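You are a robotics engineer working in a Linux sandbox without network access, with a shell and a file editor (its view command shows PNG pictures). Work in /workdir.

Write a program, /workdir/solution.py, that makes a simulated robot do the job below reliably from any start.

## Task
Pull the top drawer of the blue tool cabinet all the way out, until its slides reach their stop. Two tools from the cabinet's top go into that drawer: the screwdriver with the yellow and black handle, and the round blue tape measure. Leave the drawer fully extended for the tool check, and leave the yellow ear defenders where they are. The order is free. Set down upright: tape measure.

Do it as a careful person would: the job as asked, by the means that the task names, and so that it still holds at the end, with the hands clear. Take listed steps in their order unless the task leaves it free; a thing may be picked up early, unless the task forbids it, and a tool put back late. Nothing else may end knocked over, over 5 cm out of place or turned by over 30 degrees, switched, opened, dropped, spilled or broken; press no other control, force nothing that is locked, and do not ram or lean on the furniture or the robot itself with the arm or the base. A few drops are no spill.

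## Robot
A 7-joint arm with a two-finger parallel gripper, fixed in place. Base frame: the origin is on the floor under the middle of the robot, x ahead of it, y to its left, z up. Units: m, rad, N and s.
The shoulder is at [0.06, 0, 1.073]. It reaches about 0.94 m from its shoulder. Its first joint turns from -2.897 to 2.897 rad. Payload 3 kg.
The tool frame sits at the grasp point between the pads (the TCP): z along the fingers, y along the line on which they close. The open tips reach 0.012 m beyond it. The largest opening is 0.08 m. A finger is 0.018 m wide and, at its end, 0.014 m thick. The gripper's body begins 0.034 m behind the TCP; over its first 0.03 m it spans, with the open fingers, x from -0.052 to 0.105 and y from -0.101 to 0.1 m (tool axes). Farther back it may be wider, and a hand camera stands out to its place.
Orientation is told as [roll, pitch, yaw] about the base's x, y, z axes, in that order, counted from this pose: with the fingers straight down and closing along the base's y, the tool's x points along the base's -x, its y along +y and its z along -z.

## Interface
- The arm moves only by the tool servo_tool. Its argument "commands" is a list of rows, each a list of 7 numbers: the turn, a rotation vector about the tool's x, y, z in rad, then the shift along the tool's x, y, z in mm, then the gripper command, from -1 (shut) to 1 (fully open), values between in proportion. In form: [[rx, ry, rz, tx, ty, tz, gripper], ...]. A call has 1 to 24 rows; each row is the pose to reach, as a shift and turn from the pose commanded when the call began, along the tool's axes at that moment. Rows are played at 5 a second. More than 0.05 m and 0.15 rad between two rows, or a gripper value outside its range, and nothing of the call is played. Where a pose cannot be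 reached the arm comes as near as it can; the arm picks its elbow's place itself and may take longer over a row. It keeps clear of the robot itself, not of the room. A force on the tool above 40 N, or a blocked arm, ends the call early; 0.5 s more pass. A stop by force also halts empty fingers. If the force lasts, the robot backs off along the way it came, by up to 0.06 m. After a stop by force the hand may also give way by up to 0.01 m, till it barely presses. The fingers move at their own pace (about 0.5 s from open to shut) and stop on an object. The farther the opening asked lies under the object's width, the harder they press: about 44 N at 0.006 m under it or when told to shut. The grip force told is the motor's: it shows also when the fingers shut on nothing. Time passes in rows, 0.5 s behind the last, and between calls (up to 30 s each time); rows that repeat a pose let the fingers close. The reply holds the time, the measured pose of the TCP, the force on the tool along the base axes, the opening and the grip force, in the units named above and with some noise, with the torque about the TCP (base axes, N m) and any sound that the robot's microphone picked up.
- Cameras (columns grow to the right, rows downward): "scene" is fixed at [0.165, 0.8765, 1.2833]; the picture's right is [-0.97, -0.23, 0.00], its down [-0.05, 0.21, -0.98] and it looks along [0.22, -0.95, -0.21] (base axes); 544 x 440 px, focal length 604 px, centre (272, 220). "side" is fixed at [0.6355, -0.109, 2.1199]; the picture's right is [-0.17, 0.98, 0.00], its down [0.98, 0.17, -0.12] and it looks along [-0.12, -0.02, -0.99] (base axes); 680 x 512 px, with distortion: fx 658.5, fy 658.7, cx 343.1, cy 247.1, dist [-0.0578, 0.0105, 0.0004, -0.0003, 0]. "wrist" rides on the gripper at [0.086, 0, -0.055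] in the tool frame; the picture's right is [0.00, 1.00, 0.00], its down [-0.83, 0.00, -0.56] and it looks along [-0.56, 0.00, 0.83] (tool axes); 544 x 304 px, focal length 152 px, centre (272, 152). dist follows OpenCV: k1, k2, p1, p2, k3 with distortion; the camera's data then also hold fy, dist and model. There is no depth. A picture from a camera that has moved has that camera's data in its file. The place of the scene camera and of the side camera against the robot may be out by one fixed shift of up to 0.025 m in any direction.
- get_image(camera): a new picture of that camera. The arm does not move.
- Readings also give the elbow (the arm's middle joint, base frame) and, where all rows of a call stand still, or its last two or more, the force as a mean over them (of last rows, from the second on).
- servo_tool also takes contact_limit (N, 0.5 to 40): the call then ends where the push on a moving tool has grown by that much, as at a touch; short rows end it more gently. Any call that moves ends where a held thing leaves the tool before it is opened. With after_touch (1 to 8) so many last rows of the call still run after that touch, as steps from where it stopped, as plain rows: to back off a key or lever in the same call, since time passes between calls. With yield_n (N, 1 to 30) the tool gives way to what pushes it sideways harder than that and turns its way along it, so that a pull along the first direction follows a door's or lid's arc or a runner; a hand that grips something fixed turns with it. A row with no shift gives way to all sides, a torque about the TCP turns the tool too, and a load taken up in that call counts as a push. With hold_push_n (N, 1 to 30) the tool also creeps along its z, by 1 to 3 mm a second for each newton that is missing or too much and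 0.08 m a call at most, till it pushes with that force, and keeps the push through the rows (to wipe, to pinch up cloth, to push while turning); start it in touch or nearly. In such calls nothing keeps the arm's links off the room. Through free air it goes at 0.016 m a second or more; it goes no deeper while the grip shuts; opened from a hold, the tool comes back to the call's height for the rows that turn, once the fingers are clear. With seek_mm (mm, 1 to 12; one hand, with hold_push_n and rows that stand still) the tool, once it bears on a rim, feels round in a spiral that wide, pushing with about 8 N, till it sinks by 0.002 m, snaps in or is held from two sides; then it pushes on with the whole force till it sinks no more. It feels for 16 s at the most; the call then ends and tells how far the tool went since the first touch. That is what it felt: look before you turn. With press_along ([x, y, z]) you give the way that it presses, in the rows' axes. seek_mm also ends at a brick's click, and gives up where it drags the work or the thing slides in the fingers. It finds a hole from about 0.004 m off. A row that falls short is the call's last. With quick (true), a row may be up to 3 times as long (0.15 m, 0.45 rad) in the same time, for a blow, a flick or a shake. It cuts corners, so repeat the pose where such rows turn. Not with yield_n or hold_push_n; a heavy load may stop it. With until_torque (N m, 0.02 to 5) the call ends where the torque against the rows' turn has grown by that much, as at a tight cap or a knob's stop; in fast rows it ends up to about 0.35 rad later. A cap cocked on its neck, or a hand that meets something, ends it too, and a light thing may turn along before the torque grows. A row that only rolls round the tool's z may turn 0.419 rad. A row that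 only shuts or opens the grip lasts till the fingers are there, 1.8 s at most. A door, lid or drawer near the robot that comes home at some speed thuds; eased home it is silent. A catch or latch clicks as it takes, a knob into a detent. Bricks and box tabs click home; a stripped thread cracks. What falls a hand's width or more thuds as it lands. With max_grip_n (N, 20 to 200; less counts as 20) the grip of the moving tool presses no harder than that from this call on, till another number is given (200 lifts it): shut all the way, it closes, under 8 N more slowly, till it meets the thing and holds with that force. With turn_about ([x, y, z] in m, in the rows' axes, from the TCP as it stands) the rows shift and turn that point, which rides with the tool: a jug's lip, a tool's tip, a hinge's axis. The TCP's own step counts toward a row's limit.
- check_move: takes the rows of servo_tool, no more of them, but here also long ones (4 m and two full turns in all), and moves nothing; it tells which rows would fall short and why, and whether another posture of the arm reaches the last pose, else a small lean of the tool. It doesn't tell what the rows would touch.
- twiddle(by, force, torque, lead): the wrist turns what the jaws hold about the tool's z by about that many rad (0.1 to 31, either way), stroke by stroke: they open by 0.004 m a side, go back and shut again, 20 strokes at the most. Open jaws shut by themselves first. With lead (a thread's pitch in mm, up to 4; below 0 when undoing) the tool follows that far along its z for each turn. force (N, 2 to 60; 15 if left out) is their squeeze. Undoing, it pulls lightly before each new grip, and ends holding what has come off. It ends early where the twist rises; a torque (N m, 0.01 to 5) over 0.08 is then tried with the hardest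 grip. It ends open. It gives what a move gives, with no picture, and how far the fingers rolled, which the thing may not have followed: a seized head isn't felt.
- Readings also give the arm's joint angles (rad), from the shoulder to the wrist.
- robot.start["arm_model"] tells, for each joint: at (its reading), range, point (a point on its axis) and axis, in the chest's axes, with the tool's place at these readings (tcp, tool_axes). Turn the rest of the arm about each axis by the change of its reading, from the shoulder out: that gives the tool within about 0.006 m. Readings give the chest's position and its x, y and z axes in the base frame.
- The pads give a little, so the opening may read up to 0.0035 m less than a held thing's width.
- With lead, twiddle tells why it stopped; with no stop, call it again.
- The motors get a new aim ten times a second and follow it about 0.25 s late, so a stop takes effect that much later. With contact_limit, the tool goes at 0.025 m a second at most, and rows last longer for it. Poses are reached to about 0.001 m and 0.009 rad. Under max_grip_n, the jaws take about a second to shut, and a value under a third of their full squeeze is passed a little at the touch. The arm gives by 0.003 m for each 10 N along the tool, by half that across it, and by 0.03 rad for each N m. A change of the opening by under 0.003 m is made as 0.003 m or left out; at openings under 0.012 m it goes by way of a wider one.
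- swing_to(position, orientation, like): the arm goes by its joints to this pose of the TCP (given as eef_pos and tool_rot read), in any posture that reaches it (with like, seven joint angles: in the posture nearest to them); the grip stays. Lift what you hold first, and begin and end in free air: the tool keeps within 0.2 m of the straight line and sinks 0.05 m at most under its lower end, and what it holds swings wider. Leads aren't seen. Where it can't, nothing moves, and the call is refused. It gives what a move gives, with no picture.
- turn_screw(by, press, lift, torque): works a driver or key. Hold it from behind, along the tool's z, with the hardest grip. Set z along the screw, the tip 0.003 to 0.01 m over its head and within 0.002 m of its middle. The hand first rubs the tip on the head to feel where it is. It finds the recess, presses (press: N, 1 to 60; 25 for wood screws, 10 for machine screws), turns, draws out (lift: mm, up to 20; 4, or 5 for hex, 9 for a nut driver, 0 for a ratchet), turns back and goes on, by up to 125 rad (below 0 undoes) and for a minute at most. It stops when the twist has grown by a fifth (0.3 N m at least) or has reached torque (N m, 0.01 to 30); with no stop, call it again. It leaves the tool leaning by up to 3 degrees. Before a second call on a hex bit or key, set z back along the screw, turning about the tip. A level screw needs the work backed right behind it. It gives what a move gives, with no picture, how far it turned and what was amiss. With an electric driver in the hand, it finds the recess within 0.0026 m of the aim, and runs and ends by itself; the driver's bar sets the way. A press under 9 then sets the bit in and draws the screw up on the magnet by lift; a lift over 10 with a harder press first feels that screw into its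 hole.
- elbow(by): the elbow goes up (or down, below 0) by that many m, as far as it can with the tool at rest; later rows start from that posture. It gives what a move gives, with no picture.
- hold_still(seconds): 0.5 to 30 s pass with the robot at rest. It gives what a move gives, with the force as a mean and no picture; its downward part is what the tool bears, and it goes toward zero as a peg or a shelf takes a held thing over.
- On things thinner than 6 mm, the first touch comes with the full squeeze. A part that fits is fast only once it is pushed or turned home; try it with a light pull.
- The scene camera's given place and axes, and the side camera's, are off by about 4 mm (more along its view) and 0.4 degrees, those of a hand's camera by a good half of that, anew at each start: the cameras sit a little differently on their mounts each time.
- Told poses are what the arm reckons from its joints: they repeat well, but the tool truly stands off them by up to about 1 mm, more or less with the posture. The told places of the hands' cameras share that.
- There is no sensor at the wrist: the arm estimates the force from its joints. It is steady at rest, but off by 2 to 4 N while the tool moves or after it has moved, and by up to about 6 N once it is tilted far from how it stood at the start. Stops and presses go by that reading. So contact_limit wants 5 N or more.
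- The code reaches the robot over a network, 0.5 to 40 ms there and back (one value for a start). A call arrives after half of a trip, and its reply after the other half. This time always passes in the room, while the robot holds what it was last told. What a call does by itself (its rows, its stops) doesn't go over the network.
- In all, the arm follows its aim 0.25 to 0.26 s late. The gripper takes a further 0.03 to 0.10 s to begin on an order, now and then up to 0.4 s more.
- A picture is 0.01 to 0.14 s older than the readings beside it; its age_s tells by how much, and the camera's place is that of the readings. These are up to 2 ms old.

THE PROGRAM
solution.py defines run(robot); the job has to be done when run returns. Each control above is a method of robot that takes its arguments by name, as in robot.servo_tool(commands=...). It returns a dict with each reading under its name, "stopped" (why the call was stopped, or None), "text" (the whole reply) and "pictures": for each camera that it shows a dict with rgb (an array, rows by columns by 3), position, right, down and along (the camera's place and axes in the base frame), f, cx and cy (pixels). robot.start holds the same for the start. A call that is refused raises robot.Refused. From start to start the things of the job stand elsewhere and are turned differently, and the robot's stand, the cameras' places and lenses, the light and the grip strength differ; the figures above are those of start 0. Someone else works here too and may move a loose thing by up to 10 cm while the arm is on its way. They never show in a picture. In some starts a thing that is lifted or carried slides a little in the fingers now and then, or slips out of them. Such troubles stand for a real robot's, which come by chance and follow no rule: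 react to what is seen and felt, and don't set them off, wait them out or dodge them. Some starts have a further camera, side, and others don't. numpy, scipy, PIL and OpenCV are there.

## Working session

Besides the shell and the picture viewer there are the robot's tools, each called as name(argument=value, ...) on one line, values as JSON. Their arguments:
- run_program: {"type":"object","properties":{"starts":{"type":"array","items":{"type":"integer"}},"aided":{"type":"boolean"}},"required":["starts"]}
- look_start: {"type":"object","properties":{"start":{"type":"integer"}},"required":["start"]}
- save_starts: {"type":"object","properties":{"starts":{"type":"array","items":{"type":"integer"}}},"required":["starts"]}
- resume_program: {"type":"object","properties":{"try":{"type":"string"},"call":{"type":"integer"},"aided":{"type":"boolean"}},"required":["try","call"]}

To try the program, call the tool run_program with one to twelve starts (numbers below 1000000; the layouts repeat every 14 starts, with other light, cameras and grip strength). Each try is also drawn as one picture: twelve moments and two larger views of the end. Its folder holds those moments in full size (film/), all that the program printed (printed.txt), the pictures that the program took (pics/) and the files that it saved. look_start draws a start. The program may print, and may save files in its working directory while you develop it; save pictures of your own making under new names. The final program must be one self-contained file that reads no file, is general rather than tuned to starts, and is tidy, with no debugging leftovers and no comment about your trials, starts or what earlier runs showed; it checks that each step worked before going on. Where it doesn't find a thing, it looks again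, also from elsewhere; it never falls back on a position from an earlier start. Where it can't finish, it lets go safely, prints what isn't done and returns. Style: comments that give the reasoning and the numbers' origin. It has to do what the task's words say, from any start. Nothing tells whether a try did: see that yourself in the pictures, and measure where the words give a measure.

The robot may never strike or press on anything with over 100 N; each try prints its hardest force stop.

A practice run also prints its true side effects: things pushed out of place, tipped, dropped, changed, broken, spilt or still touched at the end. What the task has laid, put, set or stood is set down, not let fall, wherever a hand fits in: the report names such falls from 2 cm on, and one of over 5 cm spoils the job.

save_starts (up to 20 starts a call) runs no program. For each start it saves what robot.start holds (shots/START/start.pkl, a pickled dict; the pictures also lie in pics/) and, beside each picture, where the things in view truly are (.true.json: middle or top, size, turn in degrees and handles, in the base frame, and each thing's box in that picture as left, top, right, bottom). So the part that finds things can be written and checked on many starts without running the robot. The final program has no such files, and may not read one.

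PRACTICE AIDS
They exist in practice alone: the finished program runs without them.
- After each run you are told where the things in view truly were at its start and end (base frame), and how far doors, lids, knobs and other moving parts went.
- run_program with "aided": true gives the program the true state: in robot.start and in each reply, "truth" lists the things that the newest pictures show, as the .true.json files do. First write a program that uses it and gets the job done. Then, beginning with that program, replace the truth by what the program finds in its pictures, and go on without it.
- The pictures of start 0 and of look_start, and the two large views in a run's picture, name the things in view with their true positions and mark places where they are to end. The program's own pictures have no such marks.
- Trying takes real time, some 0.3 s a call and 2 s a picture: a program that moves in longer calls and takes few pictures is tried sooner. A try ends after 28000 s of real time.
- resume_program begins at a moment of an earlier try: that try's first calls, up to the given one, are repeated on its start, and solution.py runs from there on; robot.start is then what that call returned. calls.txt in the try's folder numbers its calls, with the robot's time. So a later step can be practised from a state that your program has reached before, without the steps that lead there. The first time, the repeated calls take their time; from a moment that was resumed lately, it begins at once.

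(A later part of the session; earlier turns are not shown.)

run_program(starts=[0,2,3,4,5,6], aided=true)

```text
start 0: the program ran to its end; ended at 452 s after 259 calls; force stops 0; side effects: tape measure tipped; picture: runs/009_start0/film.png
truly, at the start (base frame, m): top tool cabinet drawer middle [0.722, -0.227, 0.872], slid to 0.0 (shut 0.0, open 0.375); flat screwdriver middle [0.785, -0.404, 0.975], turned -29.0 degrees; tape measure middle [0.645, -0.444, 0.993], turned 46.0 degrees
truly, at the end (base frame, m): top tool cabinet drawer middle [0.457, 0.038, 0.872], slid to 0.3749 (shut 0.0, open 0.375); flat screwdriver middle [0.638, 0.088, 0.867], turned -30.0 degrees; top tool cabinet drawer inside top [0.52, -0.026, 0.852], turned -135.0 degrees; tape measure middle [0.676, -0.433, 0.976], turned 15.0 degrees; ear defenders middle [0.946, -0.239, 1.001], turned -25.0 degrees; cross screwdriver middle [0.492, -0.139, 0.867], turned 45.0 degrees
truly, parts that move: top tool cabinet drawer slides from 0 (shut) to 375 (open) mm: 0 at the start, 0 to 375 on the way, 374.9 at the end; second tool cabinet drawer slides from 0 (shut) to 375 (open) mm: 0 at the start, 0 to 0 on the way, 0 at the end; third tool cabinet drawer slides from 0 (shut) to 375 (open) mm: 0 at the start, 0 to 0 on the way, 0 at the end; fourth tool cabinet drawer slides from 0 (shut) to 375 (open) mm: 0 at the start, 0 to 0 on the way, 0 at the end
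measure -0.24 [ 0.138 -0.128  0.868] up 0
#223 survey ext 0.3750 [ 0.631 -0.135] {'ear defenders': ([0.863, 0.198, 0.893], 160), 'screwdriver': ([0.586, 0.118, 0.867], -30), 'tape measure': ([0.676, -0.434, 0.976], 16)} contents 663 cpu 110
Setback: no grasp is within reach; looking again.
  #224 swing [-0.335 -0.576  0.36   2.32   0.199  1.368  0.716] off 0.00
  #227 swing [-0.178 -0.517 -0.009  2.313 -0.007  1.347 -0.969] off 0.01
  #230 swing [-0.087  0.258 -0.225  1.314  0.054  1.576  0.478] off 0.02
  #233 swing [-0.297  0.251 -0.239  1.325  0.063  1.573 -0.532] off 0.01
    fit ear defenders 0.55
    fit screwdriver 0.77
    fit tape measure 0.34
    search tape measure 0.34 [ 0.676 -0.435  0.976] up 0
    search tape measure -0.14 [ 0.436 -0.398  0.885] up 1
#235 survey ext 0.3750 [ 0.631 -0.134] {'ear defenders': ([0.863, 0.198, 0.893], 160), 'screwdriver': ([0.585, 0.118, 0.867], -30), 'tape measure': ([0.676, -0.435, 0.976], 13)} contents 646 cpu 118
Setback: no grasp is within reach; looking again.
  #236 swing [-0.337 -0.574  0.363  2.318  0.195  1.372  0.717] off 0.01
  #239 swing [-0.173 -0.513 -0.014  2.309 -0.007  1.351 -0.969] off 0.02
  #242 swing [-0.084  0.258 -0.234  1.314  0.063  1.578  0.476] off 0.01
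  #245 swing [-0.291  0.251 -0.246  1.325  0.065  1.571 -0.531] off 0.01
    fit ear defenders 0.57
    fit screwdriver 0.79
    fit tape measure 0.34
    search tape measure 0.34 [ 0.676 -0.435  0.976] up 0
    search tape measure -0.12 [ 0.441 -0.394  0.885] up 1
#247 survey ext 0.3750 [ 0.631 -0.134] {'ear defenders': ([0.864, 0.198, 0.893], 160), 'screwdriver': ([0.585, 0.117, 0.867], -30), 'tape measure': ([0.676, -0.435, 0.976], 16)} contents 686 cpu 127
Setback: no grasp is within reach; looking again.
  #248 swing [-0.337 -0.571  0.363  2.314  0.197  1.374  0.717] off 0.01
  #251 swing [-0.182 -0.517 -0.009  2.313  0.     1.344 -0.977] off 0.01
  #254 swing [-0.084  0.257 -0.23   1.318  0.056  1.571  0.482] off 0.01
  #257 swing [-0.293  0.251 -0.243  1.325  0.066  1.573 -0.531] off 0.01
    fit ear defenders 0.57
    fit screwdriver 0.79
    fit tape measure 0.35
    search tape measure 0.35 [ 0.676 -0.435  0.976] up 0
    search tape measure -0.24 [ 0.135 -0.13   0.868] up 0
#259 survey ext 0.3745 [ 0.631 -0.134] {'ear defenders': ([0.864, 0.199, 0.893], 161), 'screwdriver': ([0.586, 0.118, 0.867], -30), 'tape measure': ([0.676, -0.435, 0.976], 18)} contents 673 cpu 135
Not done: the tape measure is not upright in the drawer.

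start 2: the program ran to its end; ended at 255 s after 154 calls; force stops 0; side effects: none; picture: runs/009_start2/film.png
truly, at the start (base frame, m): top tool cabinet drawer middle [0.722, -0.227, 0.872], slid to 0.0 (shut 0.0, open 0.375); flat screwdriver middle [0.704, -0.466, 0.975], turned 61.0 degrees; tape measure middle [0.678, -0.179, 0.993], turned -28.0 degrees
truly, at the end (base frame, m): top tool cabinet drawer middle [0.457, 0.038, 0.872], slid to 0.375 (shut 0.0, open 0.375); flat screwdriver middle [0.593, 0.075, 0.867], turned 136.0 degrees; top tool cabinet drawer inside top [0.52, -0.025, 0.852], turned -135.0 degrees; tape measure middle [0.571, 0.182, 0.886], turned -60.0 degrees; ear defenders middle [0.929, -0.159, 1.001], turned -25.0 degrees; cross screwdriver middle [0.492, -0.138, 0.867], turned 45.0 degrees
truly, parts that move: top tool cabinet drawer slides from 0 (shut) to 375 (open) mm: 0 at the start, 0 to 375 on the way, 375 at the end; second tool cabinet drawer slides from 0 (shut) to 375 (open) mm: 0 at the start, 0 to 0 on the way, 0 at the end; third tool cabinet drawer slides from 0 (shut) to 375 (open) mm: 0 at the start, 0 to 0 on the way, 0 at the end; fourth tool cabinet drawer slides from 0 (shut) to 375 (open) mm: 0 at the start, 0 to 0 on the way, 0 at the end
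easured one); looking again.
  #110 swing [-0.077 -0.534  0.162  2.318  0.084  1.353  0.831] off 0.00
  #113 swing [ 0.024 -0.52  -0.171  2.306 -0.084  1.353 -0.894] off 0.01
  #116 swing [-0.119  0.258 -0.185  1.311  0.045  1.578  0.487] off 0.06
  #119 swing [-0.325  0.251 -0.202  1.323  0.052  1.576 -0.518] off 0.04
    fit ear defenders 0.54
    fit screwdriver 0.75
    fit tape measure 0.42
#121 survey ext 0.3745 [ 0.631 -0.133] {'ear defenders': ([0.906, -0.203, 1.001], -24), 'screwdriver': ([0.676, -0.491, 0.975], 70), 'tape measure': ([0.572, 0.182, 0.886], -60)} contents 612 cpu 30
  #122 swing [-0.384  0.705 -0.346  0.939 -0.026  1.449 -1.866] off 0.04
    fit screwdriver 0.79
  #127 approach screwdriver [ 0.679 -0.49   0.975] corr [2.973 0.878 0.   ] -1.3 dir [-0.259  0.    -0.966] at [ 7.294 -0.     4.83 ] lift 0.04 from [-0.2866, 0.2187, 0.9755, -1.1523] goal [0.115, -0.1192, 0.8675, 0.0001]
  #129 feel left 0.0006 {} [-0.429  0.894 -0.312  1.005 -0.01   1.199 -1.819]
  #130 shut 0.0331
     #133 true in hand flat screwdriver [-51.926   0.758  -8.629   6.808   0.236   6.866] {'yaw': 70.0, 'tilt': 23, 'foot_top_z': [0.994, 1.036]}
    fit screwdriver 0.51
  #133 slide [0. 0. 0.] [0. 0. 0.] 0.0331
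     #136 true in hand flat screwdriver [-52.638   0.769  -8.28    6.28    0.119   6.798] {'yaw': 135.0, 'tilt': 23, 'foot_top_z': [0.991, 1.035]}
    fit screwdriver 0.52
  #136 slide [0. 0. 0.] [0. 0. 0.] 0.0331
  #138 stopped: stopped in row 10: the force on the tool changed by as much as was asked; the commanded pose now lies on the r | at [0.6305, 0.0385, 0.8722] F [-0.3, 3.9, 1.1] open 0.0331
  #138 feel left 0.0249 {'expected': 0.028} [ 0.157  0.332 -0.08   2.244 -0.428  0.431 -1.894]
  #143 swing [-0.635 -0.653  0.586  2.299  0.347  1.421  0.579] off 0.04
  #146 swing [-0.85  -0.712  0.55   2.346  0.353  1.442 -0.855] off 0.07
  #149 swing [-0.457  0.257  0.227  1.316 -0.059  1.573  0.55 ] off 0.02
  #152 swing [-0.651  0.25   0.194  1.325 -0.049  1.573 -0.463] off 0.05
    fit ear defenders 0.55
    fit screwdriver 0.79
    fit tape measure 0.42
    search tape measure -0.00 [ 0.345 -0.429  0.993] up 1
    search tape measure 0.42 [0.573 0.181 0.885] up 1
#154 survey ext 0.3745 [ 0.631 -0.133] {'ear defenders': ([0.905, -0.203, 1.001], -23), 'screwdriver': ([0.637, 0.031, 0.867], 138), 'tape measure': ([0.573, 0.181, 0.885], -62)} contents 752 cpu 41
Done: the drawer is out at its stop, with the screwdriver and the upright tape measure in it.

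start 3: the program ran to its end; ended at 163 s after 101 calls; force stops 0; side effects: none; picture: runs/009_start3/film.png
truly, at the start (base frame, m): top tool cabinet drawer middle [0.722, 0.268, 0.872], slid to 0.0 (shut 0.0, open 0.375); flat screwdriver middle [0.822, 0.023, 0.975], turned -133.0 degrees; tape measure middle [0.624, 0.169, 0.993], turned -129.0 degrees
truly, at the end (base frame, m): top tool cabinet drawer middle [0.457, 0.533, 0.872], slid to 0.375 (shut 0.0, open 0.375); flat screwdriver middle [0.568, 0.549, 0.867], turned -44.0 degrees; top tool cabinet drawer inside top [0.52, 0.47, 0.852], turned -135.0 degrees; tape measure middle [0.387, 0.537, 0.886], turned -45.0 degrees; ear defenders middle [1.0, 0.202, 1.001], turned -25.0 degrees
truly, parts that move: top tool cabinet drawer slides from 0 (shut) to 375 (open) mm: 0 at the start, 0 to 375 on the way, 375 at the end; second tool cabinet drawer slides from 0 (shut) to 375 (open) mm: 0 at the start, 0 to 0 on the way, 0 at the end; third tool cabinet drawer slides from 0 (shut) to 375 (open) mm: 0 at the start, 0 to 0 on the way, 0 at the end; fourth tool cabinet drawer slides from 0 (shut) to 375 (open) mm: 0 at the start, 0 to 0 on the way, 0 at the end
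nded pose now lies on the r | at [0.3887, 0.5341, 0.8948] F [1.1, 0.9, -1.4] open 0.0319
  #52 feel left 0.0246 {'expected': 0.028} [ 0.609  0.473  0.386  1.963  0.143  0.693 -1.51 ]
  #57 swing [ 0.572  0.047  0.316  1.74  -0.017  1.358  0.501] off 0.15
  #60 swing [ 0.454  0.105  0.284  1.669 -0.035  1.374 -0.833] off 0.07
  #63 swing [ 0.29   0.574 -0.01   0.82   0.007  1.745  0.283] off 0.01
  #66 swing [ 0.23   0.567  0.033  0.833 -0.016  1.74  -0.138] off 0.03
    fit ear defenders 0.55
    fit screwdriver 0.80
    fit tape measure 0.46
#68 survey ext 0.3750 [0.627 0.358] {'ear defenders': ([0.973, 0.16, 1.001], -25), 'screwdriver': ([0.862, 0.068, 0.975], -136), 'tape measure': ([0.387, 0.535, 0.885], -45)} contents 515 cpu 20
  #69 swing [ 0.227  0.583 -0.309  1.152  0.37   1.26  -0.873] off 0.04
    fit screwdriver 0.65
  #74 approach screwdriver [0.862 0.065 0.975] corr [ 0.313 -3.125  0.   ] 0.0 dir [-0.259  0.    -0.966] at [ 7.294 -0.     4.83 ] lift 0.04 from [-0.3743, 0.0397, 0.9755, 1.5612] goal [0.2348, -0.0896, 0.8675, -3.1405]
  #76 feel left 0.0008 {} [ 0.197  0.819 -0.244  1.145  0.412  1.019 -0.906]
  #77 shut 0.0329
     #80 true in hand flat screwdriver [51.134 -1.879 -7.566 -6.828 -0.49   8.293] {'yaw': -134.0, 'tilt': 1, 'foot_top_z': [0.996, 1.03]}
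    fit screwdriver 0.22
  #80 slide [0. 0. 0.] [0. 0. 0.] 0.0329
     #83 true in hand flat screwdriver [51.961 -2.006 -7.109 -6.76  -0.095  8.646] {'yaw': -44.0, 'tilt': 1, 'foot_top_z': [0.998, 1.031]}
    fit screwdriver 0.32
  #83 slide [0. 0. 0.] [0. 0. 0.] 0.0329
  #85 stopped: stopped in row 10: the force on the tool changed by as much as was asked; the commanded pose now lies on the r | at [0.53, 0.5846, 0.873] F [-1.6, 0.5, 1.2] open 0.0329
  #85 feel left 0.0257 {'expected': 0.028} [ 0.733  0.864  0.152  1.3    0.182  0.979 -1.623]
  #90 swing [ 0.761  0.047  0.126  1.738 -0.005  1.354  0.494] off 0.08
  #93 swing [ 0.627  0.108  0.099  1.66  -0.009  1.375 -0.841] off 0.10
  #96 swing [ 0.297  0.588 -0.021  0.798  0.012  1.759  0.279] off 0.02
  #99 swing [ 0.237  0.576  0.021  0.819 -0.012  1.752 -0.138] off 0.02
    fit ear defenders 0.56
    fit screwdriver 0.82
    fit tape measure 0.46
#101 survey ext 0.3750 [0.627 0.359] {'ear defenders': ([0.974, 0.16, 1.001], -25), 'screwdriver': ([0.522, 0.592, 0.868], -46), 'tape measure': ([0.387, 0.536, 0.885], -45)} contents 523 cpu 24
Done: the drawer is out at its stop, with the screwdriver and the upright tape measure in it.

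start 4: the program ran to its end; ended at 388 s after 214 calls; force stops 0; side effects: none; picture: runs/009_start4/film.png
truly, at the start (base frame, m): top tool cabinet drawer middle [0.621, 0.4, 0.872], slid to 0.0 (shut 0.0, open 0.375); flat screwdriver middle [0.581, 0.249, 0.975], turned 119.0 degrees; tape measure middle [0.809, 0.195, 0.993], turned 147.0 degrees
truly, at the end (base frame, m): top tool cabinet drawer middle [0.246, 0.4, 0.872], slid to 0.375 (shut 0.0, open 0.375); flat screwdriver middle [0.3, 0.507, 0.867], turned -180.0 degrees; top tool cabinet drawer inside top [0.336, 0.4, 0.852], turned -90.0 degrees; tape measure middle [0.223, 0.565, 0.886], turned -180.0 degrees; ear defenders middle [0.788, 0.55, 1.001], turned 20.0 degrees
truly, parts that move: top tool cabinet drawer slides from 0 (shut) to 375 (open) mm: 0 at the start, 0 to 375 on the way, 375 at the end; second tool cabinet drawer slides from 0 (shut) to 375 (open) mm: 0 at the start, 0 to 0 on the way, 0 at the end; third tool cabinet drawer slides from 0 (shut) to 375 (open) mm: 0 at the start, 0 to 0 on the way, 0 at the end; fourth tool cabinet drawer slides from 0 (shut) to 375 (open) mm: 0 at the start, 0 to 0 on the way, 0 at the end
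03  0.41 ] off 0.03
  #173 swing [ 0.442 -0.522  0.356  2.281  0.18   1.353 -0.857] off 0.01
  #176 swing [ 0.445  0.241  0.298  1.342 -0.07   1.567  0.735] off 0.06
  #179 swing [ 0.152  0.284  0.283  1.283 -0.077  1.585 -0.754] off 0.03
    fit ear defenders 0.42
    fit screwdriver -0.23
    search screwdriver 0.77 [0.649 0.245 0.975] up 1
    search screwdriver -0.21 [0.394 0.221 0.867] up 1
    fit tape measure 0.44
#181 survey ext 0.3735 [0.489 0.4  ] {'ear defenders': ([0.801, 0.499, 1.001], 19), 'screwdriver': ([0.649, 0.245, 0.975], 127), 'tape measure': ([0.224, 0.565, 0.885], -175)} contents 686 cpu 93
  #182 swing [-0.023  0.272  0.49   1.588 -0.131  1.314 -1.738] off 0.05
    fit screwdriver 0.72
  #187 approach screwdriver [0.649 0.248 0.975] corr [0.35  3.153 0.   ] -0.4 dir [ 0.  0. -1.] at [ 6. -0.  2.] lift 0.04 from [-0.1596, 0.152, 0.9755, -0.9264] goal [0.1301, -0.1049, 0.8675, -0.0002]
  #189 feel left 0.0010 {} [-0.033  0.4    0.487  1.826 -0.218  0.965 -1.669]
  #190 shut 0.0328
     #193 true in hand flat screwdriver [-53.804  -0.142   1.892   6.196  -0.1     2.012] {'yaw': 127.0, 'tilt': 22, 'foot_top_z': [0.994, 1.037]}
    fit screwdriver 0.42
  #193 slide [0. 0. 0.] [0. 0. 0.] 0.0328
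     #196 true in hand flat screwdriver [-53.192  -0.68    2.361   6.805  -0.587   1.181] {'yaw': 180.0, 'tilt': 19, 'foot_top_z': [0.994, 1.037]}
    fit screwdriver 0.43
  #196 slide [0. 0. 0.] [0. 0. 0.] 0.0323
  #198 stopped: stopped in row 10: the force on the tool changed by as much as was asked; the commanded pose now lies on the r | at [0.3539, 0.506, 0.8684] F [-1.5, -0.4, 1.1] open 0.0323
  #198 feel left 0.0239 {'expected': 0.028} [ 0.387  0.511  0.67   2.07  -0.478  0.717 -1.778]
  #203 swing [ 0.33  -0.609  0.618  2.264  0.346  1.405  0.407] off 0.01
  #206 swing [ 0.443 -0.522  0.354  2.281  0.18   1.354 -0.853] off 0.01
  #209 swing [ 0.466  0.241  0.274  1.342 -0.065  1.567  0.733] off 0.03
  #212 swing [ 0.171  0.279  0.258  1.288 -0.07   1.581 -0.763] off 0.01
    fit ear defenders 0.42
    search ear defenders 0.42 [0.801 0.499 1.001] up 1
    search ear defenders 0.41 [0.503 0.737 0.893] up 1
    fit screwdriver 0.78
    fit tape measure 0.44
#214 survey ext 0.3735 [0.489 0.4  ] {'ear defenders': ([0.801, 0.499, 1.001], 20), 'screwdriver': ([0.362, 0.505, 0.866], -178), 'tape measure': ([0.224, 0.565, 0.885], -175)} contents 681 cpu 98
Done: the drawer is out at its stop, with the screwdriver and the upright tape measure in it.

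start 5: the program ran to its end; ended at 166 s after 107 calls; force stops 0; side effects: none; picture: runs/009_start5/film.png
truly, at the start (base frame, m): top tool cabinet drawer middle [0.671, 0.3, 0.872], slid to 0.0 (shut 0.0, open 0.375); flat screwdriver middle [0.777, 0.054, 0.975], turned 27.0 degrees; tape measure middle [0.605, 0.228, 0.993], turned -72.0 degrees
truly, at the end (base frame, m): top tool cabinet drawer middle [0.296, 0.3, 0.872], slid to 0.3748 (shut 0.0, open 0.375); flat screwdriver middle [0.393, 0.432, 0.867], turned 45.0 degrees; top tool cabinet drawer inside top [0.386, 0.3, 0.852], turned -90.0 degrees; tape measure middle [0.38, 0.525, 0.886], turned -15.0 degrees; cross screwdriver middle [0.446, 0.2, 0.867], turned 90.0 degrees; ear defenders middle [0.919, 0.45, 1.001], turned 20.0 degrees
truly, parts that move: top tool cabinet drawer slides from 0 (shut) to 375 (open) mm: 0 at the start, 0 to 374.9 on the way, 374.8 at the end; second tool cabinet drawer slides from 0 (shut) to 375 (open) mm: 0 at the start, 0 to 0 on the way, 0 at the end; third tool cabinet drawer slides from 0 (shut) to 375 (open) mm: 0 at the start, 0 to 0 on the way, 0 at the end; fourth tool cabinet drawer slides from 0 (shut) to 375 (open) mm: 0 at the start, 0 to 0 on the way, 0 at the end
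 0.478  1.96  -0.302  0.778 -1.665]
  #61 refused the robot refused a call (it found no way there; nothing moved)
  #62 refused the robot refused a call (it found no way there; nothing moved)
  #63 swing [-0.045 -0.508  0.651  2.19   0.309  1.374  0.478] off 0.00
  #66 swing [-0.14  -0.707  0.559  2.34   0.358  1.438 -1.319] off 0.06
  #69 swing [ 0.042  0.206  0.545  1.414 -0.106  1.553  0.579] off 0.03
  #72 swing [-0.154  0.19   0.503  1.429 -0.087  1.541 -0.442] off 0.01
    fit ear defenders 0.52
    fit screwdriver 0.67
    fit tape measure 0.47
#74 survey ext 0.3750 [0.541 0.3  ] {'ear defenders': ([0.932, 0.402, 1.001], 20), 'screwdriver': ([0.723, 0.028, 0.975], 27), 'tape measure': ([0.38, 0.524, 0.886], -16)} contents 532 cpu 18
  #75 swing [ 0.044  0.358  0.003  1.428  0.     1.354 -0.429] off 0.00
    fit screwdriver 0.57
  #80 approach screwdriver [0.724 0.027 0.975] corr [ 0.979 -0.709  0.   ] -0.9 dir [ 0.  0. -1.] at [ 6. -0.  2.] lift 0.04 from [-0.1824, 0.2726, 0.9755, -2.6866] goal [0.19, -0.0895, 0.8675, -2.3562]
  #82 feel left 0.0006 {} [ 0.04   0.459  0.005  1.674 -0.002  1.011 -0.41 ]
  #83 shut 0.0328
     #86 true in hand flat screwdriver [-53.66    0.531   2.006   6.715   0.191   2.886] {'yaw': 27.0, 'tilt': 1, 'foot_top_z': [1.0, 1.032]}
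    fit screwdriver 0.15
  #86 slide [0. 0. 0.] [0. 0. 0.] 0.0328
     #89 true in hand flat screwdriver [-53.031   0.736   2.503   7.071  -0.175   2.499] {'yaw': 46.0, 'tilt': 1, 'foot_top_z': [1.001, 1.033]}
    fit screwdriver 0.32
  #89 slide [0. 0. 0.] [0. 0. 0.] 0.0328
  #91 stopped: stopped in row 10: the force on the tool changed by as much as was asked; the commanded pose now lies on the r | at [0.3555, 0.3938, 0.8692] F [-2.2, -1.9, 0.7] open 0.0328
  #91 feel left 0.0247 {'expected': 0.028} [ 0.501  0.209  0.41   2.424 -0.157  0.529  0.257]
  #96 swing [ 0.12  -0.747  0.6    2.344  0.4    1.457  0.539] off 0.01
  #99 swing [-0.147 -0.705  0.565  2.337  0.361  1.442 -1.319] off 0.05
  #102 swing [ 0.04   0.209  0.548  1.41  -0.108  1.557  0.583] off 0.03
  #105 swing [-0.154  0.197  0.508  1.421 -0.093  1.552 -0.44 ] off 0.01
    fit ear defenders 0.56
    fit screwdriver 0.75
    fit tape measure 0.48
#107 survey ext 0.3750 [0.541 0.3  ] {'ear defenders': ([0.931, 0.402, 1.001], 21), 'screwdriver': ([0.349, 0.386, 0.867], 45), 'tape measure': ([0.38, 0.524, 0.886], -17)} contents 531 cpu 22
Done: the drawer is out at its stop, with the screwdriver and the upright tape measure in it.

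start 6: the program ran to its end; ended at 213 s after 126 calls; force stops 0; side effects: none; picture: runs/009_start6/film.png
truly, at the start (base frame, m): top tool cabinet drawer middle [0.521, 0.5, 0.872], slid to 0.0 (shut 0.0, open 0.375); flat screwdriver middle [0.641, 0.431, 0.975], turned 24.0 degrees; tape measure middle [0.502, 0.575, 0.993], turned -142.0 degrees
truly, at the end (base frame, m): top tool cabinet drawer middle [0.146, 0.5, 0.872], slid to 0.375 (shut 0.0, open 0.375); flat screwdriver middle [0.245, 0.615, 0.867], turned 45.0 degrees; top tool cabinet drawer inside top [0.236, 0.5, 0.852], turned -90.0 degrees; tape measure middle [0.113, 0.724, 0.886], turned 0.0 degrees; ear defenders middle [0.729, 0.65, 1.001], turned 20.0 degrees
truly, parts that move: top tool cabinet drawer slides from 0 (shut) to 375 (open) mm: 0 at the start, 0 to 375 on the way, 375 at the end; second tool cabinet drawer slides from 0 (shut) to 375 (open) mm: 0 at the start, 0 to 0 on the way, 0 at the end; third tool cabinet drawer slides from 0 (shut) to 375 (open) mm: 0 at the start, 0 to 0 on the way, 0 at the end; fourth tool cabinet drawer slides from 0 (shut) to 375 (open) mm: 0 at the start, 0 to 0 on the way, 0 at the end
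.00
  #88 swing [ 0.752  0.567  0.005  0.831 -0.002  1.742  0.363] off 0.01
  #91 swing [ 0.689  0.586 -0.003  0.799  0.     1.752 -0.497] off 0.01
    fit ear defenders 0.52
    fit screwdriver -0.52
    search screwdriver 0.79 [0.682 0.415 0.975] up 1
    search screwdriver -0.19 [0.295 0.327 0.867] up 1
    fit tape measure 0.42
    search tape measure 0.01 [0.811 0.648 0.976] up 0
    search tape measure 0.42 [0.114 0.726 0.885] up 1
#93 survey ext 0.3750 [0.392 0.498] {'ear defenders': ([0.743, 0.603, 1.001], 21), 'screwdriver': ([0.682, 0.415, 0.975], 26), 'tape measure': ([0.114, 0.726, 0.885], -1)} contents 548 cpu 37
  #94 swing [ 0.393  0.648  0.33   1.    -0.195  1.524  0.213] off 0.01
    fit screwdriver 0.78
  #99 approach screwdriver [0.682 0.415 0.975] corr [0.604 0.042 0.   ] 0.4 dir [ 0.  0. -1.] at [ 6. -0.  2.] lift 0.06 from [-0.2906, 0.0836, 0.9755, -2.677] goal [0.1899, -0.0742, 0.8675, -2.3555]
  #101 feel left 0.0003 {} [ 0.393  0.78   0.3    1.176 -0.223  1.213  0.225]
  #102 shut 0.0327
     #105 true in hand flat screwdriver [-53.046  -0.614   2.037   7.328  -0.594   2.218] {'yaw': 27.0, 'tilt': 1, 'foot_top_z': [1.018, 1.051]}
    fit screwdriver 0.19
  #105 slide [0. 0. 0.] [0. 0. 0.] 0.0327
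     #108 true in hand flat screwdriver [-53.123  -0.323   2.835   6.276  -0.824   2.134] {'yaw': 45.0, 'tilt': 1, 'foot_top_z': [1.017, 1.05]}
    fit screwdriver 0.19
  #108 slide [0. 0. 0.] [0. 0. 0.] 0.0327
  #110 stopped: stopped in row 10: the force on the tool changed by as much as was asked; the commanded pose now lies on the r | at [0.2065, 0.5776, 0.8694] F [-0.7, -2.7, 0.2] open 0.0327
  #110 feel left 0.0249 {'expected': 0.028} [ 0.826  0.485  0.508  2.039 -0.36   0.702  0.777]
  #115 swing [ 0.888 -0.382  0.389  2.164  0.145  1.337  0.429] off 0.01
  #118 swing [ 0.927 -0.314  0.183  2.129  0.058  1.325 -0.876] off 0.01
  #121 swing [ 0.749  0.56   0.014  0.845 -0.01   1.735  0.37 ] off 0.01
  #124 swing [ 0.686  0.588 -0.003  0.796  0.002  1.758 -0.494] off 0.00
    fit ear defenders 0.54
    fit screwdriver 0.74
    fit tape measure 0.40
    search tape measure 0.01 [0.81  0.643 0.976] up 0
    search tape measure 0.40 [0.114 0.726 0.885] up 1
#126 survey ext 0.3750 [0.392 0.498] {'ear defenders': ([0.743, 0.603, 1.001], 21), 'screwdriver': ([0.202, 0.571, 0.867], 45), 'tape measure': ([0.114, 0.726, 0.885], -2)} contents 534 cpu 48
Done: the drawer is out at its stop, with the screwdriver and the upright tape measure in it.
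```

```bash
cd /workdir && for s in 0; do echo "=== $s"; grep -v swing runs/009_start$s/printed.txt | cut -c1-330 | head -70; done
```

```text
=== 0
mount [-0.2 -2.2  1.6]
cabinet [ 0.631 -0.135] 135.03
#12 survey ext 0.0000 [ 0.631 -0.135] {} contents 13112 cpu 2
  #17 feel left 0.0010 {} [ 0.393  0.536 -0.202  2.15  -2.054  1.246  1.216]
  #18 shut 0.0238
  #20 stopped: stopped in row 6: the force on the tool changed by as much as was asked; the commanded pose now lies on the ro | at [0.4285, 0.236, 0.9161] F [4.7, -3.1, -0.4] open 0.0238
  #20 feel left 0.0198 {'limit': 12, 'expected': 0.021} [ 0.853  0.424  0.213  2.367 -1.351  1.747  1.243]
    search ear defenders 0.52 [ 0.921 -0.282  1.001] up 1
    search ear defenders 0.62 [0.875 0.198 0.893] up 1
    search screwdriver 0.68 [ 0.733 -0.374  0.975] up 1
    search screwdriver -0.06 [ 0.437 -0.195  0.867] up 1
    search tape measure 0.43 [ 0.645 -0.445  0.993] up 1
    search tape measure -0.03 [0.544 0.284 0.886] up 0
#35 survey ext 0.3750 [ 0.631 -0.135] {'ear defenders': ([0.875, 0.198, 0.893], 154), 'screwdriver': ([0.733, -0.374, 0.975], -30), 'tape measure': ([0.645, -0.445, 0.993], 47)} contents 767 cpu 13
    fit tape measure 0.69
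  #41 approach tape measure [ 0.644 -0.447  0.993] corr [-1.875 -1.25   0.   ] -0.4 dir [ 0.  0. -1.] at [ 0.  0. 10.] lift 0.06 from [-0.2296, 0.212, 0.9935, -1.54] goal [0.1901, -0.2246, 0.8855, -1.0468]
  #43 feel left 0.0006 {} [-0.642  0.658 -0.016  1.285  0.005  1.194 -1.475]
  #44 shut 0.032
     #47 true in hand tape measure [-3.298  0.484  9.389] {'yaw': 47.0, 'tilt': 0, 'foot_top_z': [1.02, 1.088]}
    fit tape measure 0.26
  #47 slide [0. 0. 0.] [0. 0. 0.] 0.032
  #48 stopped: stopped in row 6: the held thing left the tool; the commanded pose is now the measured one | at [0.6457, -0.3703, 1.0633] F [-0.6, -1.5, -0.5] open 0.0
Setback: the arm did not get where it was sent (stopped in row 6: the held thing left the tool; the commanded pose is now the measured one); looking again.
    fit ear defenders 0.60
    fit screwdriver 0.69
    fit tape measure -0.26
    search tape measure 0.36 [ 0.676 -0.434  0.976] up 0
    search tape measure -0.25 [ 0.136 -0.129  0.868] up 0
#62 survey ext 0.3750 [ 0.631 -0.135] {'ear defenders': ([0.874, 0.198, 0.893], 154), 'screwdriver': ([0.732, -0.375, 0.975], -30), 'tape measure': ([0.676, -0.434, 0.976], 19)} contents 754 cpu 26
Setback: no grasp is within reach; looking again.
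    fit ear defenders 0.61
    fit screwdriver 0.69
    fit tape measure 0.36
    search tape measure 0.36 [ 0.676 -0.434  0.976] up 0
    search tape measure -0.03 [0.544 0.284 0.886] up 0
#74 survey ext 0.3750 [ 0.631 -0.135] {'ear defenders': ([0.874, 0.194, 0.893], 151), 'screwdriver': ([0.732, -0.374, 0.975], -30), 'tape measure': ([0.676, -0.434, 0.976], 17)} contents 761 cpu 36
solution.py:170: RuntimeWarning: divide by zero encountered in divide
  STEEL: ramp(abs(np.log((light + 10) / (around + 10))), 0.09, 0.30),
    fit screwdriver 0.63
  #80 approach screwdriver [ 0.732 -0.375  0.975] corr [ 0.313 -0.313  0.   ] 0.0 dir [ 0.259 -0.116 -0.959] at [17.929  0.925  7.672] lift 0.04 from [-0.2416, 0.0984, 0.9755, -2.8748] goal [0.19, -0.1348, 0.8675, -2.618]
  #82 feel left 0.0005 {} [-0.464  0.714 -0.031  1.319 -0.136  0.852  0.094]
  #83 shut 0.0303
     #86 true in hand flat screwdriver [-38.993   0.747  18.535  19.371  -0.33    2.962] {'yaw': -29.0, 'tilt': 1, 'foot_top_z': [0.999, 1.031]}
    fit screwdriver 0.27
  #86 slide [0. 0. 0.] [0. 0. 0.] 0.0303
     #89 true in hand flat screwdriver [-38.798   0.528  17.887  19.128   0.215   2.604] {'yaw': -14.0, 'tilt': 7, 'foot_top_z': [0.996, 1.032]}
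    fit screwdriver 0.34
  #89 slide [0. 0. 0.] [0. 0. 0.] 0.0303
  #90 stopped: stopped in row 7: the held thing left the tool; the commanded pose is now the measured one | at [0.6092, 0.0906, 0.9208] F [0.0, -1.8, 1.5] open 0.0
Setback: the arm did not get where it was sent (stopped in row 7: the held thing left the tool; the commanded pose is now the measured one); looking again.
    fit ear defenders 0.43
    fit screwdriver -0.50
    search screwdriver 0.40 [ 0.994 -0.305  0.975] up 1
    search screwdriver 0.69 [0.587 0.095 0.867] up 1
    fit tape measure 0.35
    search tape measure 0.35 [ 0.676 -0.435  0.976] up 0
    search tape measure -0.09 [ 0.434 -0.4    0.885] up 1
#105 survey ext 0.3750 [ 0.631 -0.134] {'ear defenders': ([0.888, 0.181, 0.893], 141), 'screwdriver': ([0.587, 0.095, 0.867], -15), 'tape measure': ([0.676, -0.435, 0.976], 16)} contents 681 cpu 47
    fit screwdriver 0.33
  #111 approach screwdriver [0.589 0.095 0.867] corr [1.562 0.    0.   ] 0.0 dir [ 0.  0. -1.] at [6. 0. 2.] lift 0.04 from [0.1918, -0.1327, 0.8675, -2.6241] goal [0.205, -0.15, 0.8675, -2.8798]
  #113 feel left 0.0008 {} [ 0.094  0.302  0.077  2.25  -0.044  0.592  0.471]
  #114 shut 0.0326
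     #117 true in hand flat screwdriver [-53.788   1.197   2.892   6.107  -0.056   3.012] {'yaw': -15.0, 'tilt': 1, 'foot_top_z': [0.89, 0.922]}
    fit screwdriver 0.18
  #117 slide [0. 0. 0.] [0. 0. 0.] 0.0326
     #120 true in hand flat screwdriver [-54.428   1.221   2.67    5.983   0.175   3.37 ] {'yaw': -29.0, 'tilt': 1, 'foot_top_z': [0.891, 0.923]}
    fit screwdriver 0.17
  #120 slide [0. 0. 0.] [0. 0. 0.] 0.0326
  #121 stopped: stopped in row 6: the held thing left the tool; the commanded pose is now the measured one | at [0.5976, 0.1144, 0.8946] F [-0.1, -0.6, 3.4] open 0.0
  #122 stopped: stopped in row 3: the force on the tool changed by as much as was asked; the commanded pose now lies on the ro | at [0.5979, 0.1149, 0.8944] F [0.5, -1.8, -0.1] open 0.0
```

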